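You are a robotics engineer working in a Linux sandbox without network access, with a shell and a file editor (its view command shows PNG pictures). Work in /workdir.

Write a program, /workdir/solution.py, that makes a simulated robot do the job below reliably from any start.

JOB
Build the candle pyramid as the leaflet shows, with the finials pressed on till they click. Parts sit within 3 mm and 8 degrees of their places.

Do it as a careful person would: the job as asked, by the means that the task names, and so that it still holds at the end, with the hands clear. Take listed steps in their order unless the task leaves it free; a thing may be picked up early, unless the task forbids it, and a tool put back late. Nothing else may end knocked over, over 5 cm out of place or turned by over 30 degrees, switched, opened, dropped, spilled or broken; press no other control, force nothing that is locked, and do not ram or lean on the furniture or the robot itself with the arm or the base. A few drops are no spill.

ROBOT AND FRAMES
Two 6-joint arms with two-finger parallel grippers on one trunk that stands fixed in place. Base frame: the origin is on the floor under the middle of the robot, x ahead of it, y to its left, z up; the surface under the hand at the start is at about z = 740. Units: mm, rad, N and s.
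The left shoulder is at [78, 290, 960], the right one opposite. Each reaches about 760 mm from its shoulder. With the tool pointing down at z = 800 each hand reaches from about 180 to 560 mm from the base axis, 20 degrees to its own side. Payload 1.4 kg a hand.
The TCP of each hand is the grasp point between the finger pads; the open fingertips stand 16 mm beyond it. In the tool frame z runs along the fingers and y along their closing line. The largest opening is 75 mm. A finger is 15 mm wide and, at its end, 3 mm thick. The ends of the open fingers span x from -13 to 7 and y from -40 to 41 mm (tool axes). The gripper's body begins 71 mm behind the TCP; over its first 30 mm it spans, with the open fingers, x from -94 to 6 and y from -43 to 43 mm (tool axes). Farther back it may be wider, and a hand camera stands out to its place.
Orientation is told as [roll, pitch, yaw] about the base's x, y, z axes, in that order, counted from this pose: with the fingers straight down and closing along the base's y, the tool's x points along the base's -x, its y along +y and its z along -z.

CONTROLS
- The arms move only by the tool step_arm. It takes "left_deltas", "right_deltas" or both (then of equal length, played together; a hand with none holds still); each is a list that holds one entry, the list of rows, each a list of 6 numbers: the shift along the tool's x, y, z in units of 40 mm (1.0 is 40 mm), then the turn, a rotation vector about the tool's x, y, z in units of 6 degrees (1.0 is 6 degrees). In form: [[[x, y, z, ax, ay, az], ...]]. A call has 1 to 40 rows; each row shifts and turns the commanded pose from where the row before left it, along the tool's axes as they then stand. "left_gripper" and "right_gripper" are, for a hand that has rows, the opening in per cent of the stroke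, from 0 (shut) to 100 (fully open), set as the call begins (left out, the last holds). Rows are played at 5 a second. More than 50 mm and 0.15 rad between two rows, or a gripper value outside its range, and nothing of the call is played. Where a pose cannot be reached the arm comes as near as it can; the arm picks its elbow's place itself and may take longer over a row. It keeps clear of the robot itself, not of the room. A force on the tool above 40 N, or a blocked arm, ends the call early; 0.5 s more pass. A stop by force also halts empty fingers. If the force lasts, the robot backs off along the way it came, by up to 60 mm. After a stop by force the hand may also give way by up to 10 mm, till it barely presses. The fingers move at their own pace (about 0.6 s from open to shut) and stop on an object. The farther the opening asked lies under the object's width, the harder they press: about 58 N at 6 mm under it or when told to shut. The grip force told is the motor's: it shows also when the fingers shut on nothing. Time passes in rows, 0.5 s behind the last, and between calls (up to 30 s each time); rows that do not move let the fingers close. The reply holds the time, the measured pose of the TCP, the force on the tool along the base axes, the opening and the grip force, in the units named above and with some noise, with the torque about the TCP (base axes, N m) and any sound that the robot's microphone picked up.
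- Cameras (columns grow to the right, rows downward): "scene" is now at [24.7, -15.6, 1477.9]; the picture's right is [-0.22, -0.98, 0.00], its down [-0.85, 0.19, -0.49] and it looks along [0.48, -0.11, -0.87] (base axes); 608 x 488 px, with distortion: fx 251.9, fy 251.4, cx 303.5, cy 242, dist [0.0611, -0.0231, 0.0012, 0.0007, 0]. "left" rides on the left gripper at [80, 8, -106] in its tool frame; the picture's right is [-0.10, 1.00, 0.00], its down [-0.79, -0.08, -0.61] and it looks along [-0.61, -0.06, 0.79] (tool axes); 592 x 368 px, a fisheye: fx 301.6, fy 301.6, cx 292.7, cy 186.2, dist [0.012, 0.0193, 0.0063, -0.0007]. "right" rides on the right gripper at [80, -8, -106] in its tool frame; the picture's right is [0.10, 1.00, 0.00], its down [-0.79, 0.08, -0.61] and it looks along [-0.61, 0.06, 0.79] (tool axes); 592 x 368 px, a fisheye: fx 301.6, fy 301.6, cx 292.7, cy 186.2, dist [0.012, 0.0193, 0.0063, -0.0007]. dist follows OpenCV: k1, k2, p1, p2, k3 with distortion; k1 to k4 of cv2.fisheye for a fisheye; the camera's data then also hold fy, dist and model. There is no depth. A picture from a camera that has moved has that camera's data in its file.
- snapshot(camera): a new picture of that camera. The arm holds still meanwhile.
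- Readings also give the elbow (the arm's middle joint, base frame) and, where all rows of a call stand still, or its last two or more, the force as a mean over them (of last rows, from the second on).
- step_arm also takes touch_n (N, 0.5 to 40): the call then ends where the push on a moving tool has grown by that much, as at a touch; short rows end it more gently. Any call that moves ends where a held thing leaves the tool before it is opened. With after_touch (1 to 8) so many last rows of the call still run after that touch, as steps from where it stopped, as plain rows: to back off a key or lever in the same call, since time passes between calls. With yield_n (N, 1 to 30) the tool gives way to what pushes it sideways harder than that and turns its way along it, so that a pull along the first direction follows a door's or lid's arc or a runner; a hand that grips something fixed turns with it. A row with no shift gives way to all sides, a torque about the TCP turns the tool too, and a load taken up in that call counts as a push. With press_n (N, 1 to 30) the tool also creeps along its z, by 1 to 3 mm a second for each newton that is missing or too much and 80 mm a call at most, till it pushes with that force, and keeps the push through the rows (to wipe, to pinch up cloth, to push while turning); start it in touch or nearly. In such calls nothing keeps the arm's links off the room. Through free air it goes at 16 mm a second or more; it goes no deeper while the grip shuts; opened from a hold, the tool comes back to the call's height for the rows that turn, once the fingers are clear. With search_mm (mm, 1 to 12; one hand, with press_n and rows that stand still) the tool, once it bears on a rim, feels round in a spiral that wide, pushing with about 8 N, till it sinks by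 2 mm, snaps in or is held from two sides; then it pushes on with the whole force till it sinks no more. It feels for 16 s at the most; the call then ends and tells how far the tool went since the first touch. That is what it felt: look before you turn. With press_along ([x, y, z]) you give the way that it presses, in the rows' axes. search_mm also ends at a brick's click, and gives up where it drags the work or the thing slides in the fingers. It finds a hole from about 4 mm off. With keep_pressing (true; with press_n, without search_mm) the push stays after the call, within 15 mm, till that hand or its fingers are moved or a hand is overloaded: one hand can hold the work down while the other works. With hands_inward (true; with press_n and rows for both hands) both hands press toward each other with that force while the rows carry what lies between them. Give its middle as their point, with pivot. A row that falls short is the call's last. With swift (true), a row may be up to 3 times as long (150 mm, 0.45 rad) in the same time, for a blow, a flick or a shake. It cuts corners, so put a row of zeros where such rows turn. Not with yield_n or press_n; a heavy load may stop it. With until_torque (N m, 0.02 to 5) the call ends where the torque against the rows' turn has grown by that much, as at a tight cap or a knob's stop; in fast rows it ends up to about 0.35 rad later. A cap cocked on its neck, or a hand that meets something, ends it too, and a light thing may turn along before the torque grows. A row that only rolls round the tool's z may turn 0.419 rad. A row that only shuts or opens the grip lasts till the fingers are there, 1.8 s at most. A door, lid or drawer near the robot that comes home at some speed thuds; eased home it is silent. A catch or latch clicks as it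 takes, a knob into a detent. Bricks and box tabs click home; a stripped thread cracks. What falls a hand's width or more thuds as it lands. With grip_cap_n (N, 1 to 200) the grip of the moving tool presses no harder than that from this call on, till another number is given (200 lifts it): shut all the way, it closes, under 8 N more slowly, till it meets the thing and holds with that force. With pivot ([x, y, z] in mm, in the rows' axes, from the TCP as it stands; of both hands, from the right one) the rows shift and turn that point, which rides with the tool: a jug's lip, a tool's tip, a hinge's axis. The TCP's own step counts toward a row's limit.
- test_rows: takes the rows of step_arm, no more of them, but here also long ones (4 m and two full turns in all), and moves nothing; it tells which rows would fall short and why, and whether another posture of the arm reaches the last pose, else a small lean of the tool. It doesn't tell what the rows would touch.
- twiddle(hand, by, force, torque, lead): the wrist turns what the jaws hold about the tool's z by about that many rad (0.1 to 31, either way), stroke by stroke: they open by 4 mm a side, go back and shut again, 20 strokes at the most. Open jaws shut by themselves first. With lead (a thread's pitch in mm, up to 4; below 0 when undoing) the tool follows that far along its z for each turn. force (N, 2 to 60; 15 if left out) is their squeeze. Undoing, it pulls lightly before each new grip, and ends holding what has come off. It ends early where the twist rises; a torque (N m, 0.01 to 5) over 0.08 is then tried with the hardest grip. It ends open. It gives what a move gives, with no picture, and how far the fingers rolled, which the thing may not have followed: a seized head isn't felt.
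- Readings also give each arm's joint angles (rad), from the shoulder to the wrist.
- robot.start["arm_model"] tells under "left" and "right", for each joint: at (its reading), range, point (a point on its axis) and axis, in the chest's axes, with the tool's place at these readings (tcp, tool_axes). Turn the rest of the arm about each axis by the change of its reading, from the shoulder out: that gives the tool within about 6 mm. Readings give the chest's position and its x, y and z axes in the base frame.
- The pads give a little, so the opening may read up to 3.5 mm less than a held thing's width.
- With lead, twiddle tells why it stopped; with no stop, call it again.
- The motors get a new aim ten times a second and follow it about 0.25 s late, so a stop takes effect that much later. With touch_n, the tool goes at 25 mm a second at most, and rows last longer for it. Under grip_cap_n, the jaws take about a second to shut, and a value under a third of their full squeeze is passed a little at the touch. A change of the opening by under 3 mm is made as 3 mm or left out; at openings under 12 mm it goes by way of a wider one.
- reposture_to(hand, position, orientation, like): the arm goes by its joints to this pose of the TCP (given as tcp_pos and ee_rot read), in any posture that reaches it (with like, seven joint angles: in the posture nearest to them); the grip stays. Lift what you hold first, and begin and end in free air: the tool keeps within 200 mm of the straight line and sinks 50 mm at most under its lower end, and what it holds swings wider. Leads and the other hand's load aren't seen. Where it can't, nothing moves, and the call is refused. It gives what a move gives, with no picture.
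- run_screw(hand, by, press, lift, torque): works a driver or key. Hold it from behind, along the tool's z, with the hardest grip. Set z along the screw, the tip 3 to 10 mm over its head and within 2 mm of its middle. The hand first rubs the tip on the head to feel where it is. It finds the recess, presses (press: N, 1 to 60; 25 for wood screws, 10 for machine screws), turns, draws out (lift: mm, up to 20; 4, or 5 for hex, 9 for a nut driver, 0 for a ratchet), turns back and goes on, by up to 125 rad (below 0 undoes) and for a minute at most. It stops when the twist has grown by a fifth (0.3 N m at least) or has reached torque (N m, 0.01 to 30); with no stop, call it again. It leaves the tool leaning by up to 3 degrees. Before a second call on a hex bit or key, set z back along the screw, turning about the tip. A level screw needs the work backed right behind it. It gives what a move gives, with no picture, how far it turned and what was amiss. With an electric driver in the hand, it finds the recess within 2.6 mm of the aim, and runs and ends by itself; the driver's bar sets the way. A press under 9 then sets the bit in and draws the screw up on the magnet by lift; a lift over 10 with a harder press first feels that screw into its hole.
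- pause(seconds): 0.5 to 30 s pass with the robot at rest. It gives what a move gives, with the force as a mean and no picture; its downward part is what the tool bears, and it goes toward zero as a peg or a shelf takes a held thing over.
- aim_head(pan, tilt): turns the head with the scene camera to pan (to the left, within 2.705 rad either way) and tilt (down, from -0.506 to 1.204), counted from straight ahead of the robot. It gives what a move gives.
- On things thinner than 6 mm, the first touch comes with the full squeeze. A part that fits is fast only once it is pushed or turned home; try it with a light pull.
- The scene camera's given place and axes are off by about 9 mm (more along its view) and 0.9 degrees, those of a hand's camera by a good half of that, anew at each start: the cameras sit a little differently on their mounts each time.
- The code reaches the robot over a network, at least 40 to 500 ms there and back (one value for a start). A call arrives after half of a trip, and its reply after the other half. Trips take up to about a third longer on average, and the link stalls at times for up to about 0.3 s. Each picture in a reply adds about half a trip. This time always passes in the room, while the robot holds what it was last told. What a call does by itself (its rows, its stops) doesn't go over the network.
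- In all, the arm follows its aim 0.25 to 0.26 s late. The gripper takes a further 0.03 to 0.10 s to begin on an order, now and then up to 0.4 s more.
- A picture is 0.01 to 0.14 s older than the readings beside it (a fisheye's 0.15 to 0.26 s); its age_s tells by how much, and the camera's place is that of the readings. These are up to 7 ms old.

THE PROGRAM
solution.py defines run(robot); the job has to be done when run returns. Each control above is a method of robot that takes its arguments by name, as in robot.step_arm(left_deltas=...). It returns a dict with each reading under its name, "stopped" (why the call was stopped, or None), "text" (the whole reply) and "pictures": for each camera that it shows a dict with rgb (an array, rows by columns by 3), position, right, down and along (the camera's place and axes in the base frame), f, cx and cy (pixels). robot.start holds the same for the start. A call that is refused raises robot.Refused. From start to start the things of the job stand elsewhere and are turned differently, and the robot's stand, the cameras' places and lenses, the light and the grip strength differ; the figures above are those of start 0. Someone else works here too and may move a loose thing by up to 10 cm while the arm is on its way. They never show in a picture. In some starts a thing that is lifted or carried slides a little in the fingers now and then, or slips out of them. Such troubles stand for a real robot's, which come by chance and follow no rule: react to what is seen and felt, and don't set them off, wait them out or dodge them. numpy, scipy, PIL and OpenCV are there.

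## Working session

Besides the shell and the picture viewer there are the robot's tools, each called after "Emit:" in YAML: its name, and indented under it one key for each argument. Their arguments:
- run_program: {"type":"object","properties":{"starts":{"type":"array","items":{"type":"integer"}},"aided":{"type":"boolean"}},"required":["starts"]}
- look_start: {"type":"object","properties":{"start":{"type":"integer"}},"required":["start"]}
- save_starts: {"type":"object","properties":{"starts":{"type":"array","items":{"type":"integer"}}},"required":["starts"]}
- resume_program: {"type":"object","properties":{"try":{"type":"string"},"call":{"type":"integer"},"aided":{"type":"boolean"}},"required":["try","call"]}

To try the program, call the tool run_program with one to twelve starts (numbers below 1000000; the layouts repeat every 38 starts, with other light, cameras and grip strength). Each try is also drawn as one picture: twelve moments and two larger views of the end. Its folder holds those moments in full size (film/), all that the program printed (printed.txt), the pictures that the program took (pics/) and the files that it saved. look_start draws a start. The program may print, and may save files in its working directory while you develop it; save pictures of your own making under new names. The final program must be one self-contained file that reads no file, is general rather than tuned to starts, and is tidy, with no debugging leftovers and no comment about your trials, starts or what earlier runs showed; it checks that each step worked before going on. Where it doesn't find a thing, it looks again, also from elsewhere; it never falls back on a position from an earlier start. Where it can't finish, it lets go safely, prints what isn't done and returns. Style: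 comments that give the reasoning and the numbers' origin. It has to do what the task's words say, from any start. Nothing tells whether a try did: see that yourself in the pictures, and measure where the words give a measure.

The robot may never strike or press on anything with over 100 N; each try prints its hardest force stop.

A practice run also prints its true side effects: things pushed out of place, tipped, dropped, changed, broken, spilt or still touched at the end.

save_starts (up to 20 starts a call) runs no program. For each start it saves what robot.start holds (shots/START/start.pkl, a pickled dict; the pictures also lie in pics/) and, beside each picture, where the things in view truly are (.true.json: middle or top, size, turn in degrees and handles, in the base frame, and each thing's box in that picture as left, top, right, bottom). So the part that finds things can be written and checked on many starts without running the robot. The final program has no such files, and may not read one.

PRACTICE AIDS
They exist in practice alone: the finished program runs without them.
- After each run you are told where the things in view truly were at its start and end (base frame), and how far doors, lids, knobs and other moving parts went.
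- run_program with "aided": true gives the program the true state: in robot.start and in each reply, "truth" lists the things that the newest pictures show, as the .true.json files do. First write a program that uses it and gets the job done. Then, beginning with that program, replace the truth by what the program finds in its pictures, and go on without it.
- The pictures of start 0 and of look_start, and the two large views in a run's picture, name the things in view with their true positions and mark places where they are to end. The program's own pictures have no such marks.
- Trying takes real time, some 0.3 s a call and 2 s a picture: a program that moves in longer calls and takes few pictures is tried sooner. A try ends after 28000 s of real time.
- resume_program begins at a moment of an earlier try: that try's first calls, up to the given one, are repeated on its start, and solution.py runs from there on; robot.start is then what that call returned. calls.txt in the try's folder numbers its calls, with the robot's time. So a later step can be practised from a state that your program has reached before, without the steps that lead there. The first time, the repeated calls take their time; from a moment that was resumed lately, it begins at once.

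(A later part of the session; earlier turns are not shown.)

```bash
cd /workdir && wc -l src/*.py && cat src/p4*.py
```

```text
    36 src/dev_job.py
    16 src/dev_rec.py
   167 src/p1_frames.py
   282 src/p2_shapes.py
   338 src/p3_vision.py
   325 src/p4_arm.py
   303 src/p5_survey.py
   232 src/p6_plan.py
   308 src/p7_hands.py
   354 src/p8_job.py
    14 src/p9_run.py
  2375 total
# ---------------------------------------------------------------- arms

# Lengths and ranges follow from the robot's arm model. The joints are, in this order: swivel,
# shoulder, elbow, wrist, sideways wrist and roll, signed so that both arms are alike.
LINKS, KINK = np.array([264.0, np.hypot(60, 245), 74.0]), np.arctan2(60, 245)
TOOL = np.array([44.0, 0.0, 166.4])
# The elbow is kept bent: near straight, the least error in an aim swings it far, or flips it.
LOWEST = np.array([-2.0, -1.535, KINK + 0.3, -1.535, -1.535, -2.059])
HIGHEST = np.array([2.0, 2.059, 3.0, 1.535, 1.535, 2.059])


def slopes(angles):
    """How far upper arm, forearm and wrist link lean from straight up."""
    return np.cumsum(angles[..., 1:4], -1) - [0, KINK, 0]


def skeleton(angles):
    """The elbow and the two wrist joints, counted from the arm's root."""
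    out, up = (np.cumsum(LINKS * part(slopes(angles)), -1)[..., None] for part in (np.sin, np.cos))
    return (20 + out) * level(angles[..., :1]) + up * UP


def tool_pose(angles):
    rotation = turn_z(angles[..., 0]) @ turn_y(slopes(angles)[..., 2]) @ turn_x(angles[..., 4]) @ turn_z(angles[..., 5])
    return frame(skeleton(angles)[..., 2, :] + rotation @ TOOL, rotation)


def tool_angles(pose):
    """The inverse of tool_pose. Out of reach, the elbow comes out straight, which is past its range."""
    joint = pose[..., :3, 3] - pose[..., :3, :3] @ TOOL
    swivel = bearing(joint)
    rest = turn_z(-swivel) @ pose[..., :3, :3]
    slope = np.arctan2(rest[..., 0, 2], rest[..., 2, 2]) % (2 * np.pi)
    out = np.hypot(joint[..., 0], joint[..., 1]) - 20 - LINKS[2] * np.sin(slope)
    up = joint[..., 2] - LINKS[2] * np.cos(slope)
    bend = np.arccos(np.clip((out ** 2 + up ** 2 - LINKS[:2] @ LINKS[:2]) / (2 * LINKS[0] * LINKS[1]), -1, 1))
    shoulder = np.arctan2(out, up) - np.arctan2(LINKS[1] * np.sin(bend), LINKS[0] + LINKS[1] * np.cos(bend))
    return np.stack([swivel, shoulder, bend + KINK, slope - shoulder - bend - KINK,
                     -np.arcsin(rest[..., 1, 2].clip(-1, 1)), np.arctan2(rest[..., 1, 0], rest[..., 1, 1])], -1)


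def leeway(angles):
    """How far the joints are from the ends of their ranges, at the least."""
    return np.minimum(angles - LOWEST, HIGHEST - angles).min(-1)


def weight_levers(angles):
    """About how the hand's weight loads each joint, scaled to a range of order one."""
    sines = np.sin(slopes(angles))
    wrist = (LINKS[2] + 80 * np.cos(angles[..., 4])) * sines[..., 2]
    elbow = wrist + LINKS[1] * sines[..., 1]
    shoulder = elbow + LINKS[0] * sines[..., 0]
    sideways = np.sin(angles[..., 4]) * np.cos(slopes(angles)[..., 2])
    return np.stack([0 * wrist, (shoulder - 350) / 400, elbow / 250 - 1, wrist / 150, sideways, 0 * wrist], -1)


def between(start, end, count):
    return start + (end - start) * np.arange(1, count + 1)[:, None] / count


def strides(start, end, length, angle):
    """How many steps of at most that length and turn the tool needs between two sets of joint angles."""
    poses = tool_pose(np.linspace(start, end, 7))
    steps = twist_of(inverse(poses[:-1]) @ poses[1:]).reshape(-1, 2, 3)
    return int((6 * np.linalg.norm(steps, axis=2) / [length, angle]).max()) + 1


class Calibration:
    """What an arm's readings get wrong, as numbers in units of their usual size."""
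    SIZES = np.r_[np.array([1.5, 1.5, 1.5, 4, 2.5, 3]) * DEG,   # zero of each joint
                  np.full(4, 0.7 * DEG),                        # sag of the four loaded joints
                  np.full(3, 0.001),                            # play of the wrist's joints
                  12, 12, 5,                                    # place of the arm's root
                  sigmas(1, 3, 0.25, 0.1)]                      # the tool, where its camera sees it
    USUAL_PLAY = np.array([3.3, 0, 0, 2.2, 2.2, 1.5]) / 1000

    def __init__(self, side, numbers):
        self.numbers = numbers
        self.zeros, sag, play, root, seat = np.split(numbers * self.SIZES, [6, 10, 13, 16])
        self.sag, self.play = np.r_[0, sag, 0], self.USUAL_PLAY + np.r_[0, 0, 0, play]
        self.root, self.seat = root + [60, 300 * side, 960], twist(seat)

    def pose(self, angles):
        return shifted(tool_pose(angles + self.zeros + self.sag * weight_levers(angles)), self.root) @ self.seat

    def angles(self, pose):
        true = tool_angles(shifted(pose @ inverse(self.seat), -self.root))
        angles = true - self.zeros
        angles -= self.sag * weight_levers(angles - self.sag * weight_levers(angles))
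        return np.where(true[..., 2:3] > KINK + 1e-3, angles, true)


class Stopped(Trouble):
    """The robot ended a move before its last row."""


class Arm(Node):
    """One arm. As a node it is the true pose of its tool, as well as that is known.

    A joint moves only while its aim leads it by more than its friction allows. So a joint that
    is to move gets that lead, and one that is to stay gets too little, which locks it. What is
    read is the motor, which has play; so a locked motor is still held to a known side of its play.
    """
    STIFFNESS = np.array([80, 80, 80, 10, 10, 10]) * 1000.0     # N mm / rad, from pushes on the bench
    FRICTION = np.array([13.5, 26, 19, 22, 22, 17]) / 1000      # the usual lead at which a joint begins to move
    HOLD = np.array([0.6, 0, 0, 0.25, 0.5, 0.5])                # of the friction; weight does it for the others
    LOADED = np.array([0, 0.88, 0.7, 0.3, 0, 0])                # how friction grows with the weight's lever
    GIVE = 0.25                                                 # mm / N by which the readings sink under a push
    SCATTER = 0.6                                               # mm by which the robot misses each new aim

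    def __init__(self, robot, name):
        super().__init__(np.eye(4), sigmas(2.5, 2, 0.3, 0.3))
        self.robot, self.name, self.side = robot, name, 1 if name == "left" else -1
        self.calibration = Calibration(self.side, np.zeros(len(Calibration.SIZES)))
        # The camera's nominal seat, as the robot's description gives it.
        self.mount = frame([80, 8 * self.side, -106], turn_z((90 + 5.6 * self.side) * DEG) @ turn_x(-37.66 * DEG))
        self.fingers = [Thing(shape, np.eye(4), FIXED, self) for shape in FINGERS]
        self.hand = self.fingers + [Thing(PALM, np.eye(4), FIXED, self)]
        self.parked = np.array([0.7 * self.side, 0.1, 1.65, 1.2, 0, 0])
        self.held, self.grip_width = None, 0.0
        self.trim = np.eye(4)
        self.sense = np.ones(6)     # to which side of its play each motor is held
        # For each joint: the lead at which it rests unloaded, and the further lead that friction takes.
        self.leads = np.c_[np.zeros(6), self.FRICTION]
        self.doubt = np.tile(np.diag([0.005, 0.005]) ** 2, (6, 1, 1))
        self.read(robot.start)
        self.aim = self.motors

    def motors_in(self, reply):
        """The joint readings, sharpened with the tool's pose, which is told in finer steps."""
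        told, flip = reply[self.name + "_joint angles"], -self.side
        angles = np.array([flip * told[0], told[1], told[3], told[4], flip * (told[5] - np.pi / 2), flip * told[6]])
        rotation = Rotation.from_euler("xyz", reply[self.name + "_ee_rot"]).as_matrix() @ attitude(0, 0)
        pose = frame(np.subtract(reply[self.name + "_tcp_pos"], [60, 300 * self.side, 960]), rotation)
        misfits = twist_of(inverse(pose) @ tool_pose(angles + 1e-5 * np.eye(7, 6))) / np.repeat([0.1, 0.001], 3)
        rates = np.r_[(misfits[:6] - misfits[6]).T / 1e-5, np.eye(6) / 0.0006]
        return angles - np.linalg.lstsq(rates, np.r_[misfits[6], np.zeros(6)], rcond=None)[0]

    def read(self, reply):
        self.motors = self.motors_in(reply)
        self.opening = reply[self.name + "_opening"]
        for side, finger in zip((-1, 1), self.fingers):
            finger.local = frame([0, side * self.opening / 2, 0])
        self.local = self.pose_at(self.angles)

    @property
    def angles(self):
        return self.motors - self.calibration.play * self.sense

    def is_parked(self):
        return np.abs(self.angles - self.parked).max() < 0.1

    def pose_at(self, angles):
        pose = self.calibration.pose(angles)
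        return frame(pose[..., :3, 3] + self.trim[:3, 3], self.trim[:3, :3] @ pose[..., :3, :3])

    def angles_at(self, pose):
        return self.calibration.angles(frame(pose[..., :3, 3] - self.trim[:3, 3], self.trim[:3, :3].T @ pose[..., :3, :3]))

    def keep_trim(self):
        """Keeps what a look has changed in the tool's pose, for the moves near here."""
        plain = self.calibration.pose(self.angles)
        self.trim = frame(self.local[:3, 3] - plain[:3, 3], self.local[:3, :3] @ plain[:3, :3].T)

    def drop_trim(self):
        self.trim = np.eye(4)
        self.local = self.pose_at(self.angles)

    def rates(self, point):
        """How a point that rides with the tool moves with each joint, in mm / rad."""
        places = moved(self.pose_at(self.angles + 1e-5 * np.eye(6)), moved(inverse(self.pose), point)[None])
        return (places[:, 0] - point).T / 1e-5

    def play(self, aims, opening=None):
        """Sends aims for the joints as rows, split where a row would be over the robot's limits."""
        rows = [self.aim]
        for aim in np.clip(aims, LOWEST + 0.003, HIGHEST - 0.003):
            rows.extend(between(rows[-1], aim, strides(rows[-1], aim, 48, 0.145)))
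        poses = tool_pose(np.array(rows))
        deltas = (twist_of(inverse(poses[:-1]) @ poses[1:]) / np.repeat([40, 6 * DEG], 3)).round(7)
        grip = {} if opening is None else {self.name + "_gripper": float(np.clip(opening / 0.75, 0, 100))}
        for first in range(0, len(deltas), 40):
            reply = self.robot.step_arm(**{self.name + "_deltas": [deltas[first:first + 40].tolist()]}, **grip)
            if self.held and re.search("snap|click", str(reply.get("heard"))):
                self.held.clicked = True
            if reply.get("heard") or reply["stopped"] or "short by" in reply["text"]: note(" HEARD", reply.get("heard"), reply["stopped"], *re.findall(r"row \d+:.*", reply["text"])[:1])  #DEV
            self.read(reply)
            self.check_rows(reply, rows[first:])
        self.aim = rows[-1]

    def check_rows(self, reply, rows):
        """Raises if the robot has not played all rows, after working out where that has left its aim."""
        short = re.search(r"row (\d+): [^;]*; short by ([\d.]+) mm and ([\d.]+) rad", reply["text"])
        if reply["stopped"] or "as far as the arm can" in reply["text"] and not short:
            self.aim = self.motors.copy()
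        elif short:
            start, end = rows[int(short[1]) - 1:][:2]
            # The shortfall is told in whole millimetres and degrees.
            length = np.linalg.norm(twist_of(inverse(tool_pose(start)) @ tool_pose(end)).reshape(2, 3), axis=1) / [1, DEG]
            self.aim = end + (start - end) * min(length @ [float(short[2]), float(short[3]) / DEG] / (length @ length + 1e-9), 1)
        else:
            return
        self.doubt[:, 0, 0] += 0.01 ** 2
        raise Stopped(f"the {self.name} arm stopped: {reply['stopped'] or 'a row fell short'}")

    def scatter(self):
        """By how much each joint misses: its share of the robot's scatter, and its own stick and slip."""
        steps = tool_angles(shifted(tool_pose(self.angles), 0.01 * np.eye(3))) - self.angles
        return np.hypot(np.linalg.norm(steps, axis=0) * self.SCATTER / 0.01, 0.0015)

    def follow(self, path, opening=None, learn=True):
        """Moves the joints through a path, a row to each point. Contact would spoil the learning."""
        start = here = self.angles
        rest, hold, way, aims = self.leads[:, 0], self.HOLD * self.sense, np.zeros(6), []
        for goal in path:
            way = np.where(np.abs(goal - here) > 0.001, np.sign(goal - here), way)
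            here = np.where(way * (goal - here) > 0, goal, here)
            friction = self.leads[:, 1] * self.loading(here)
            if not aims:
                # A first row takes up the play and most of the friction, so that all joints set off together.
                aims.append(start + rest + friction * np.where(way, 0.75 * way, hold))
            aims.append(here + rest + friction * np.where(way, way, hold))
        self.play(aims + [aims[-1], here + rest + friction * hold], opening)
        self.doubt += np.diag([0.002, 0.003]) ** 2 * (np.abs(here - start).max() + 0.03)
        if learn:
            self.learn(aims[-1], way * self.loading(here))

    def loading(self, angles):
        return 1 + self.LOADED * weight_levers(angles)

    def learn(self, aim, way):
        """A Kalman step on the leads of the joints that have just been sent that way."""
        scatter = self.scatter()
        for joint in np.flatnonzero(way):
            rate = np.array([1, way[joint]])
            spread = np.sqrt(rate @ self.doubt[joint] @ rate + scatter[joint] ** 2)
            gain = self.doubt[joint] @ rate / spread ** 2
            error = np.clip(aim[joint] - self.angles[joint] - rate @ self.leads[joint], -3 * spread, 3 * spread)
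            self.doubt[joint] -= np.outer(gain, rate @ self.doubt[joint])
            if way[joint] * self.HOLD[joint] * self.sense[joint] < 0 < way[joint] * error:
                # Falling short says nothing of the friction here: with too much of it, the hold pulls the joint back.
                gain = np.array([gain @ rate, 0])
            self.leads[joint] += gain * error
        self.leads[:, 1] = self.leads[:, 1].clip(0.35 * self.FRICTION, 2 * self.FRICTION)

    def sweep(self, goal, opening=None):
        """Moves briskly to a set of joint angles. There the motors are held the way they bear the hand's weight."""
        start = self.angles
        heights = moved(tool_pose(goal + self.calibration.zeros + 1e-3 * np.eye(7, 6)), np.array([[-25, 0, -100]]))[:, 0, 2]
        self.sense = np.where(heights[:6] > heights[6] - 1e-9, 1, -1)
        shares = np.cumsum([0.35, 0.7] + [1] * max(strides(start, goal, 36, 0.11) - 2, 0) + [0.65, 0.3, 0.1])
        self.follow(start + (goal - start) * shares[:, None] / shares[-1], opening)

    def glide(self, goal, stride=10.0, **options):
        """Moves the tool in a straight line, by that many mm a row, and eases in at the end."""
        step = twist_of(inverse(self.pose) @ goal)
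        shares = np.cumsum([1] * int(max(np.linalg.norm(step[:3]) / stride, np.linalg.norm(step[3:]) / 0.05)) + [0.7, 0.3])
        path = self.angles_at(self.pose @ np.array([twist(step * share / shares[-1]) for share in shares]))
        if leeway(path).min() < -0.01:
            raise Trouble(f"the {self.name} arm does not reach")
        self.follow(path, **options)

    def settle(self, goal, point, within, along=1.3, askew=1.2 * DEG):
        """Nudges the tool till a point that rides with it is within so many mm of where the goal puts it.

        Along the shoulder's arc it may be off by more, since the shoulder is what lowers it in the end.
        """
        point, boost = moved(inverse(self.pose), point), np.zeros(6)
        for attempt in range(14):
            miss = moved(goal, point) - moved(self.pose, point)
            tilt = turn_vector(self.pose[:3, :3] @ goal[:3, :3].T)
            if attempt < 8 and (np.linalg.norm(tilt) > 1.3 * askew or np.linalg.norm(miss) > 6):
                self.follow(between(self.angles, self.angles_at(goal), 3))
                continue
            arc = unit(self.rates(moved(self.pose, point))[:, 1])
            if np.linalg.norm(np.cross(miss, arc)) < within and abs(miss @ arc) < max(within, along):
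                break
            step, before = self.nudge(goal, moved(self.pose, point), within, along, askew), self.angles
            self.follow(between(before, before + step + np.sign(step) * boost, 2))
            boost = np.where(np.abs(self.angles - before) < 0.0007, boost + 0.0008, 0) * (step != 0)
        note("    settle", attempt, miss, tilt / DEG)  #DEV
        if np.linalg.norm(moved(goal, point) - moved(self.pose, point)) > 6:
            raise Trouble(f"the {self.name} arm does not get to where it is sent")

    def nudge(self, goal, point, within, along, askew):
        """The step of the shoulder and two more joints that mends the miss with the least scatter and tilt."""
        miss, rates = moved(goal @ inverse(self.pose), point) - point, self.rates(point)
        tilt, arc = turn_vector(self.pose[:3, :3] @ goal[:3, :3].T), unit(rates[:, 1])
        axes = turn_vector(self.pose_at(self.angles + 1e-5 * np.eye(6))[:, :3, :3] @ self.pose[:3, :3].T) / 1e-5
        levers = np.linalg.norm(np.cross(rates.T, arc), axis=1)
        scatter, choices = self.scatter() * np.hypot(levers, 0.3 * arc @ rates), []
        for pair in itertools.combinations((0, 2, 3, 4, 5), 2):
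            step = np.zeros(6)
            step[[1, *pair]] = np.linalg.lstsq(rates[:, [1, *pair]], miss, rcond=1e-6)[0]
            step[np.abs(step) * levers < 0.6 * within] = 0
            rest = (miss - rates @ step) @ arc
            step[1] = rest / np.linalg.norm(rates[:, 1])
            cost = (scatter[step != 0] ** 2).sum() + ((miss - rates @ step) ** 2).sum()
            cost += (np.linalg.norm(tilt + step @ axes) / askew) ** 4
            step[1] *= abs(rest) > 0.7 * along
            choices.append((cost, np.sign(step) * np.maximum(np.abs(step), 0.0011)))
        return min(choices, key=lambda choice: choice[0])[1]

    def dip(self, depth, point):
        """Lowers the point by the shoulder alone, since one joint cannot stray from its arc."""
        self.follow(between(self.angles, self.angles - np.eye(6)[1] * depth / self.rates(point)[2, 1], 3), learn=False)

    def relax(self):
        self.follow([self.angles], learn=False)

    def grip(self, opening):
        self.play([self.aim] * 4, opening)

    def push(self, force, point, stir=0.0):
        """Pushes down at a point with that force, through the joints' stiffness.

        A small sideways force that goes round once helps a peg off the chamfer that it rests on.
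        """
        forces = np.r_[stir * level(np.arange(8 * (stir > 0)) * 45 * DEG), np.zeros((1, 3))] - force * UP
        leads = forces @ self.rates(point) / self.STIFFNESS
        friction = self.leads[:, 1] * self.loading(self.angles)
        aims = self.motors + self.leads[:, 0] + leads + np.clip(leads, -friction, friction)
        self.play(np.r_[between(self.aim, aims[0], 4), aims[1:]])
```

```bash
cd /workdir && cat src/p1*.py
```

```text
"""Builds the candle pyramid in the order of its leaflet.

The arms are soft and their readings are off by degrees, while the fits leave about a
millimetre. So the program first calibrates each arm on the pyramid's base, keeps a model
of every part, and lines each part up with its seat by fitting both outlines in the
pictures of the hands. Lengths are in mm and angles in rad, unless a name says degrees.
"""
import contextlib
import functools
import itertools
import re

import cv2
import numpy as np
from scipy import ndimage
from scipy.optimize import least_squares
from scipy.spatial import ConvexHull, cKDTree
from scipy.spatial.transform import Rotation

TABLE = 740.0
UP = np.array([0.0, 0.0, 1.0])
DEG = np.pi / 180


class Trouble(Exception):
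    """A step did not work; the text says what was seen or felt."""


class Changed(Trouble):
    """Something on the bench is no longer where it was."""


# ---------------------------------------------------------------- frames

# Most of these take one pose or a whole array of them.

def frame(position=(0, 0, 0), rotation=np.eye(3)):
    pose = np.zeros(np.broadcast_shapes(np.shape(position)[:-1], rotation.shape[:-2]) + (4, 4))
    pose[..., :3, :3], pose[..., :3, 3], pose[..., 3, 3] = rotation, position, 1
    return pose


def turn(vector):
    return cv2.Rodrigues(np.array(vector, float))[0]


def turn_in_plane(i, j, angle):
    rotation = np.zeros(np.shape(angle) + (3, 3)) + np.eye(3)
    rotation[..., i, i] = rotation[..., j, j] = np.cos(angle)
    rotation[..., j, i], rotation[..., i, j] = np.sin(angle), -np.sin(angle)
    return rotation


def turn_x(angle):
    return turn_in_plane(1, 2, angle)


def turn_y(angle):
    return turn_in_plane(2, 0, angle)


def turn_z(angle):
    return turn_in_plane(0, 1, angle)


def turn_vector(rotation):
    return Rotation.from_matrix(rotation).as_rotvec()


def turn_between(a, b):
    """The shortest turn that takes direction a to direction b."""
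    axis = np.cross(a, b)
    sine = np.linalg.norm(axis)
    return turn(axis / (sine + 1e-12) * np.arctan2(sine, a @ b))


def twist(vector):
    return frame(vector[:3], turn(vector[3:]))


def twist_of(pose):
    return np.concatenate([pose[..., :3, 3], turn_vector(pose[..., :3, :3])], -1)


def inverse(pose):
    back = pose[..., :3, :3].swapaxes(-1, -2)
    return frame(-(back @ pose[..., :3, 3:])[..., 0], back)


def moved(pose, points):
    """The points under one pose, or a list of points under each of many poses."""
    shift = pose[:3, 3] if pose.ndim == 2 else pose[..., None, :3, 3]
    return points @ pose[..., :3, :3].swapaxes(-1, -2) + shift


def shifted(pose, shift):
    return frame(pose[..., :3, 3] + shift, pose[..., :3, :3])


def adjoint(pose):
    """Takes a small twist from a pose's own axes to those that the pose is given in."""
    rotation = pose[:3, :3]
    return np.block([[rotation, np.cross(pose[:3, 3], rotation.T).T], [np.zeros((3, 3)), rotation]])


def unit(vectors):
    return vectors / (np.linalg.norm(vectors, axis=-1, keepdims=True) + 1e-12)


def level(angle):
    """The level direction (or directions) of that bearing."""
    return np.stack([np.cos(angle), np.sin(angle), 0 * angle], -1)


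def bearing(vector):
    return np.arctan2(vector[..., 1], vector[..., 0])


def wrapped(angle, period=2 * np.pi):
    return (angle + period / 2) % period - period / 2


def tilt_of(pose):
    return np.arccos(np.clip(pose[2, 2], -1, 1))


def attitude(heading, lean):
    """Tool axes with a level closing line and the fingers leaning toward the heading."""
    return turn_z(heading) @ turn_y(-lean) @ np.diag([-1.0, 1.0, -1.0])


def sigmas(across, up, tilt, spin):
    """One sigma of a pose: level and upright shift in mm, tilt and spin in degrees."""
    return np.array([across, across, up, tilt * DEG, tilt * DEG, spin * DEG])


FIXED = np.zeros(6)


class Node:
    """A pose within its parent's, with the slack (one sigma, parent's axes) that a look may take up."""

    def __init__(self, local, slack, parent=None):
        self.local, self.slack, self.parent = local, np.array(slack, float), parent

    @property
    def pose(self):
        return self.local if self.parent is None else self.parent.pose @ self.local

    @property
    def place(self):
        return self.pose[:3, 3].copy()

    def chain(self):
        return [self] + (self.parent.chain() if self.parent else [])

    def hang(self, parent, pose, slack):
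        self.parent, self.slack = parent, np.array(slack, float)
        self.local = pose if parent is None else inverse(parent.pose) @ pose

    def adjust(self, step):
        self.local = frame(self.local[:3, 3] + step[:3], turn(step[3:]) @ self.local[:3, :3])

    def slack_frame(self):
        return frame(self.place, self.parent.pose[:3, :3] if self.parent else np.eye(3))
```

```bash
cd /workdir && cat src/p7*.py
```

```text
# ---------------------------------------------------------------- handling

# A held part's slack in the tool's axes. The pads leave it least along and about their own plane.
GRIPPED = np.array([1.0, 0.3, 1.0, 0.5 * DEG, 1.5 * DEG, 0.5 * DEG])
SEATED = sigmas(0.3, 0.3, 0.15, 4)
AIM = 0.65  # how well a part is lined up before it goes down; the chamfers catch nearly twice that


class Seat(Thing):
    """A place for a part. Its mouths are the heights over it at which the part has to find a hole or a pin."""

    def __init__(self, shape, parent, local, mouths=()):
        super().__init__(shape, local, FIXED, parent)
        self.mouths, self.lift = mouths, max(mouths, default=0) + 22
        self.holds, self.rest = None, 0.0 if mouths else np.inf     # the grasps here, the cost of the way on

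    def find_holds(self, arms, relief):
        self.holds = Holds(arms, self, relief, RELEASE_ROOM if self.mouths else PICK_ROOM, max(self.lift, HOVER), False)
        return self.holds

    def tool(self, part, height):
        """The tool's pose that has the held part so high over the seat."""
        return shifted(self.pose @ inverse(part.local), height * UP)

    def offset(self, part):
        return part.place - self.place

    def has(self, part, within):
        return np.linalg.norm(part.middle - self.middle) < within and tilt_of(part.pose) < 2 * within * DEG


class Handler(Bench):
    """Looks at parts, picks them up and puts them into their seats."""

    def other(self, arm):
        return self.arms[arm is self.arms[0]]

    def relief(self, without=(), besides=()):
        things = [thing for thing in self.things if thing not in without and thing.parent not in self.arms]
        return Relief([*things, *besides], self.clutter)

    def unease(self, tools):
        """A cost for tool poses within some 30 degrees of one that had trouble, so that a new try differs."""
        return sum(4 * (np.linalg.norm((tools - pose)[..., 3], axis=-1) < 70)
                   * np.exp(-((tools - pose)[..., :3] ** 2).sum((-1, -2)) / 0.6) for pose in self.mishaps)

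    def way(self, arm, goal):
        """The way up, across and down to a set of joint angles, and how near it comes to the other arm."""
        way = over_the_top(arm, goal, self.relief())
        return way, distance_between(arm, np.vstack(way), self.other(arm))

    def travel(self, arm, goal, opening=None):
        (up, across, down), distance = self.way(arm, goal)
        if distance < 12 and distance < distance_between(arm, arm.angles, self.other(arm)) - 3:
            raise Trouble("the arms are in each other's way")
        if len(up) > 1:
            arm.follow(up[1:])
        arm.drop_trim()
        arm.sweep(down[0], opening)
        if len(down) > 1:
            arm.settle(arm.pose_at(down[0]), arm.place, 2.0)
            arm.follow(down[1:])
        self.check_hold(arm)

    def park(self, arm):
        """Parks the arm, after the other one if that has the freer way."""
        other = self.other(arm)
        if not arm.is_parked():
            distance = self.way(arm, arm.parked)[1]
            if distance < 30 and not other.is_parked() and self.way(other, other.parked)[1] > distance:
                self.travel(other, other.parked)
            self.travel(arm, arm.parked)

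    def check_hold(self, arm):
        if arm.held and arm.opening < arm.grip_width - 3:
            name, arm.held = arm.held.shape.name, None
            self.things = [thing for thing in self.things if thing.parent is not arm]
            raise Changed(f"the {name} has left the fingers")

    def look(self, arms, subjects, wary=False):
        """Measures the subjects, and the large things near them, in a new picture of each of the arms.

        It gives the quality of each subject in each picture, or nan where it is hidden. A wary
        look also makes sure that those large things have not been moved.
        """
        views = self.views = [View(self.picture(arm.name), arm.mount, FIXED, arm) for arm in arms]
        self.check_hold(arms[0])
        near = sorted((thing for thing in self.large() if thing not in subjects),
                      key=lambda thing: np.linalg.norm(thing.middle - subjects[0].middle))
        pairs = []
        for arm, view in zip(arms, views):
            view.screen_with(arm.hand + self.other(arm).hand + [Thing(WRIST, self.other(arm).pose, FIXED)])
            shown = [thing for thing in near[:3] if visible(view, thing, self.things) > 0.3][:2]
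            pairs += [(view, thing) for thing in shown + [part for part in subjects if visible(view, part, self.things) > 0.05]]
        slacks = {thing: thing.slack for subject in subjects for thing in subject.chain()
                  if thing in self.things and thing.foot is None}
        for doubt in (1, 3, 10):
            # A part may have slid in the fingers or on the bench, so a poor fit gets a wider search.
            for thing in self.things:
                thing.reseat()
            for thing, slack in slacks.items():
                thing.slack = slack * (doubt if thing is arms[0].held else min(doubt, 3))
            fits = dict(zip(pairs, measure(pairs, self.things)))
            for thing, slack in slacks.items():
                thing.slack = slack
            qualities = np.array([[fits[view, thing].quality if (view, thing) in fits and fits[view, thing].count >= Fit.FEWEST
                                   else np.nan for view in views] for thing in subjects])
            if not (qualities < GOOD).any() or doubt > 1 and ((qualities[-1] > GOOD).any() or not arms[0].held):
                break
        seen(self, views, fits, subjects)  #DEV
        for arm in arms:
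            arm.keep_trim()
        for (_, thing), fit in fits.items() if wary else ():
            if thing not in subjects and fit.share > 0.4 and fit.quality < 0.7 * GOOD:
                raise Changed(f"the {thing.shape.name} is not where it was seen")
        return qualities

    def see(self, arms, part, landmarks=()):
        """Measures a part against some landmarks, of which one at least has to show."""
        good = (self.look(arms, [*landmarks, self.whole(part)]) > GOOD).any(1)
        if not good[-1] or landmarks and not good[:-1].any():
            raise Trouble(f"the {(landmarks[0] if good[-1] else part).shape.name} is not where it was expected")

    def landmarks(self, seat):
        """What shows where a seat is: the pyramid as a whole, then the parts that the new one has to meet."""
        mates = self.all({CROWN: PILLAR, FINIAL: CROWN, SHAFT: TURNTABLE}.get(seat.shape))
        return [self.whole(thing) for thing in dict.fromkeys([self.one(BASE), *mates, seat.parent])]

    def identify(self, arm, part):
        """Makes sure from close by that the part lies as it was thought to. Small ones are easily mistaken."""
        middle, axis = part.middle, part.pose[:3, 2]
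        quality, pose = np.nan_to_num(self.look([arm], [part], wary=True)[0, 0]), part.pose
        self.things.remove(part)
        if part.shape.is_small or quality < GOOD:
            trials = [self.try_pose(part.shape, guess, self.views, 1.0) for guess in guesses(part.shape, pose, part.shape.rests())]
            quality, pose = max([(quality + 0.05, pose)] + trials, key=lambda trial: trial[0])
        if quality < GOOD + 0.05:
            self.mirages.append(middle)
            raise Changed(f"the {part.shape.name} is not where it was seen")
        part.hang(part.parent, pose, part.slack)
        self.things.append(part)
        if np.linalg.norm(part.middle - middle) > 8 or pose[:3, 2] @ axis < np.cos(15 * DEG):
            raise Trouble(f"the {part.shape.name} lies otherwise than it seemed")

    def grasp(self, arm, part, tool, opening, width):
        """Grips the part with the tool at that pose, as it is relative to the part."""
        offset, axis = shifted(tool, -part.middle), part.pose[:3, 2]
        self.park(self.other(arm))
        self.travel(arm, arm.angles_at(shifted(tool, HOVER * UP)), opening)
        if any(thing.parent is part for thing in self.things):
            self.see([arm], part)
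        else:
            self.identify(arm, part)

        def goal(height):
            swing = wrapped(bearing(part.pose[:3, 2]) - bearing(axis)) * (axis[2] < 0.6)
            return frame(part.middle + height * UP, turn_z(swing)) @ offset

        arm.settle(goal(HOVER), arm.place, 2.0)
        arm.glide(goal(0.5))
        self.see([arm], part)
        arm.settle(goal(0), arm.place, 1.2)
        note("   at grasp", arm.place - goal(0)[:3, 3])  #DEV
        arm.grip(0)
        note("   opening", arm.opening, width, twist_of(inverse(arm.pose) @ part.pose)[:3])  #DEV
        if not width - 5.5 < arm.opening < width + 2:
            shut = arm.opening
            arm.grip(opening)
            raise Trouble(f"the fingers shut to {shut:.0f} mm on the {part.shape.name}")

    def take(self, arm, part, crossing):
        """Counts the gripped part as held. The pads have turned it straight about the point between them."""
        local = inverse(arm.pose) @ part.pose
        crossing, axis = moved(local, crossing), local[:3, 2]
        straight = unit(axis * ([0, 1, 0] if abs(axis[1]) > 0.75 else [1, 0, 1]))
        local = frame(crossing * [1, 0, 1], turn_between(axis, straight)) @ shifted(local, -crossing)
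        part.hang(arm, arm.pose @ local, GRIPPED)
        arm.held, arm.grip_width = part, arm.opening

    def lift(self, arm):
        arm.glide(shifted(arm.pose, 30 * UP), 6.0, learn=False)
        self.see([arm], arm.held)

    def observe(self, worker, seat, point):
        """Brings the other hand to where it best sees what the worker's own camera cannot: how far off the point is."""
        arm, relief = self.other(worker), self.relief()
        angles = viewpoints(arm, point)
        angles = angles[body_gaps(arm, angles, hand_points(75)[::12]) > 40]
        angles = np.vstack([some[relief.gaps(arm_points(arm, some), below=22.0) >= 20] for some in np.array_split(angles, 8)])
        eyes = moved(arm.pose_at(angles), arm.mount[None, :3, 3])[:, 0]
        own = unit(point - moved(worker.pose, arm.mount[:3, 3]))
        merits = np.linalg.norm(np.cross(unit(point - eyes), own), axis=1) / (np.linalg.norm(point - eyes, axis=1) + 100)
        merits /= 1 + self.unease(arm.pose_at(angles)) / 4
        mates = self.all(PILLAR) if seat.shape is CROWN else [seat.parent]
        blocking = [thing for thing in self.things if thing not in (worker.held, *mates)]
        blocking += worker.hand + [Thing(WRIST, worker.pose, FIXED)]
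        near = [np.vstack([moved(thing.pose, thing.shape.skin) for thing in things]) for things in ([worker.held], mates)]
        near = [points[np.argsort(np.linalg.norm(points - point, axis=1))[:len(points) // 2:len(points) // 40]] for points in near]
        checked = np.zeros(len(merits), bool)
        while len(merits) and merits.max() > 0:
            best = merits.argmax()
            if checked[best]:
                way = np.vstack(over_the_top(arm, angles[best], relief))
                if distance_between(arm, way, worker) > 45:
                    note("   observer", eyes[best] - point, merits[best] * 300, len(merits), checked.sum())  #DEV
                    self.travel(arm, angles[best], 75)
                    return [worker, arm]
                merits[best] = 0
            elif distance_between(arm, angles[best], worker, seat.offset(worker.held)[2]) > 45:
                same = np.linalg.norm(eyes - eyes[best], axis=1) < 1
                merits[same] *= (unhidden(near[0], eyes[best], blocking + mates)
                                 * (0.2 + unhidden(near[1], eyes[best], blocking + [worker.held])) / 1.2)
                checked |= same
            else:
                merits[best] = 0
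        return [worker]

    def place(self, arm, seat):
        """Brings the held part into the seat, but for a last bit that it slides by itself. Gives the arms that watch."""
        part, arms = arm.held, [arm]
        # A shaft that was taken anew may still be through the crown.
        mouths = [mouth for mouth in seat.mouths if mouth < seat.offset(part)[2] + 20 or np.hypot(*seat.offset(part)[:2]) > 10]
        if len(mouths) == len(seat.mouths):
            self.travel(arm, arm.angles_at(seat.tool(part, seat.lift)))
            arm.settle(seat.tool(part, seat.lift), part.place, 2.0)
        if seat.parent:
            arms = self.observe(arm, seat, seat.place + (np.mean(mouths or 10) + 5) * UP)
            self.see(arms, part, self.landmarks(seat))
        else:
            self.look(arms, [part])
        if not mouths:
            arm.settle(seat.tool(part, seat.lift), part.place, 1.0)
            arm.glide(seat.tool(part, -2), 5.0, learn=False)
        for mouth in mouths:
            if not any(self.enter(arms, seat, mouth) for _ in range(4)):
                raise Trouble(f"the {part.shape.name} does not go in")
        if seat.offset(part)[2] > 4.5 and part.shape not in (TREE, PILLAR, FINIAL, SHAFT):
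            step = arm.nudge(seat.tool(part, 1), part.place, 1.0, 0, 1.5 * DEG)
            arm.follow(between(arm.angles, arm.angles + step, 4), learn=False)
            note("   lowered", seat.offset(part))  #DEV
        return arms

    def enter(self, arms, seat, mouth):
        """Lines the held part up over a mouth and dips it in. If it meets the rim, it is raised again."""
        arm, part = arms[0], arms[0].held
        if np.isinf(pose_costs(arm, seat.tool(part, 1)[None], self.relief(), arm.opening + 2, 0, 0)[0]):
            raise Trouble(f"the {part.shape.name} has slid in the fingers")
        # The crown meets four tenons at once and the shaft two holes, so these two have to be straighter.
        askew = (0.5 if part.shape in (CROWN, SHAFT) else 1.2) * DEG
        if seat.offset(part)[2] > mouth + 11:
            arm.settle(seat.tool(part, seat.offset(part)[2]), part.place, 2.0, askew=askew)
            arm.glide(seat.tool(part, mouth + 6), 6.0)
        # At its second mouth the shaft is led by the first, where nudges would mostly bind it.
        led = mouth < seat.mouths[0]
        for attempt in range(3 if led else 6):
            arc = arm.rates(part.place)[:, 1]
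            if attempt or not led:
                arm.settle(shifted(seat.tool(part, mouth), 5 * arc / arc[2]), part.place, (0.65 + led) * AIM, 2.5, askew)
            self.see(arms, part, self.landmarks(seat))
            arc, over = arm.rates(part.place)[:, 1], seat.offset(part)[2] - mouth
            miss = np.hypot(*(seat.offset(part) - arc / arc[2] * over)[:2])
            tilt = turn_vector(part.pose[:3, :3] @ seat.pose[:3, :3].T) * [1, 1, part.shape is CROWN]
            note("   miss", (seat.offset(part) - arc / arc[2] * over)[:2], "h", over, tilt / DEG)  #DEV
            if miss < (1 + led) * AIM and 0.5 < over < 9 and np.linalg.norm(tilt) < (1.5 + led) * askew:
                break
        if miss > 2.5 * (1 + led) * AIM or over > 12 or np.linalg.norm(tilt) > 3 * DEG:
            return False
        for _ in range(2):
            if seat.offset(part)[2] > mouth - 2:
                arm.dip(seat.offset(part)[2] - mouth + 4, part.place)
                note("   dipped", seat.offset(part) - mouth * UP)  #DEV
        self.look(arms, [*self.landmarks(seat), part])
        note("   seen", seat.offset(part) - mouth * UP)  #DEV
        depth, aside = mouth - seat.offset(part)[2], np.hypot(*seat.offset(part)[:2])
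        # The turntable tips under a tree before its peg is far in.
        deep = depth > 1.5 and aside < (min(1 + 0.4 * depth, 3) if part.shape is TREE else 3)
        caught = depth > 0.7 and aside < (2 if led or part.shape in (PILLAR, CANDLE) else 1) * AIM
        if (deep or caught) and (part.shape is not PILLAR or self.press(arm, seat)):
            return True
        arm.glide(shifted(arm.pose, (mouth + 7 - seat.offset(part)[2]) * UP), 4.0, learn=False)
        return False

    def press(self, arm, seat):
        """Presses the held part down ever harder, and tells whether that has worked.

        A finial has to click, a candle has to reach the bottom, and a pillar has to be so far in that it cannot topple.
        """
        part, home = arm.held, False
        for force in (3, 6, 9) if part.shape is PILLAR else range(4, 41, 4):
            try:
                arm.push(force, part.place, 2.0 * (force < 10 and part.shape is not FINIAL))
            except Stopped:
                break
            note("   push", force, seat.offset(part))  #DEV
            height = seat.offset(part)[2] + Arm.GIVE * force
            home = {PILLAR: height < 7, CANDLE: force >= 12 and height < 1}.get(part.shape, part.clicked)
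            if home:
                break
        arm.relax()
        return home or part.clicked

    def release(self, arm):
        arm.held = None
        arm.relax()
        arm.grip(arm.opening + 2 + RELEASE_ROOM)
        arm.follow(ascent(arm, arm.angles, self.relief(), 3)[1:])
```

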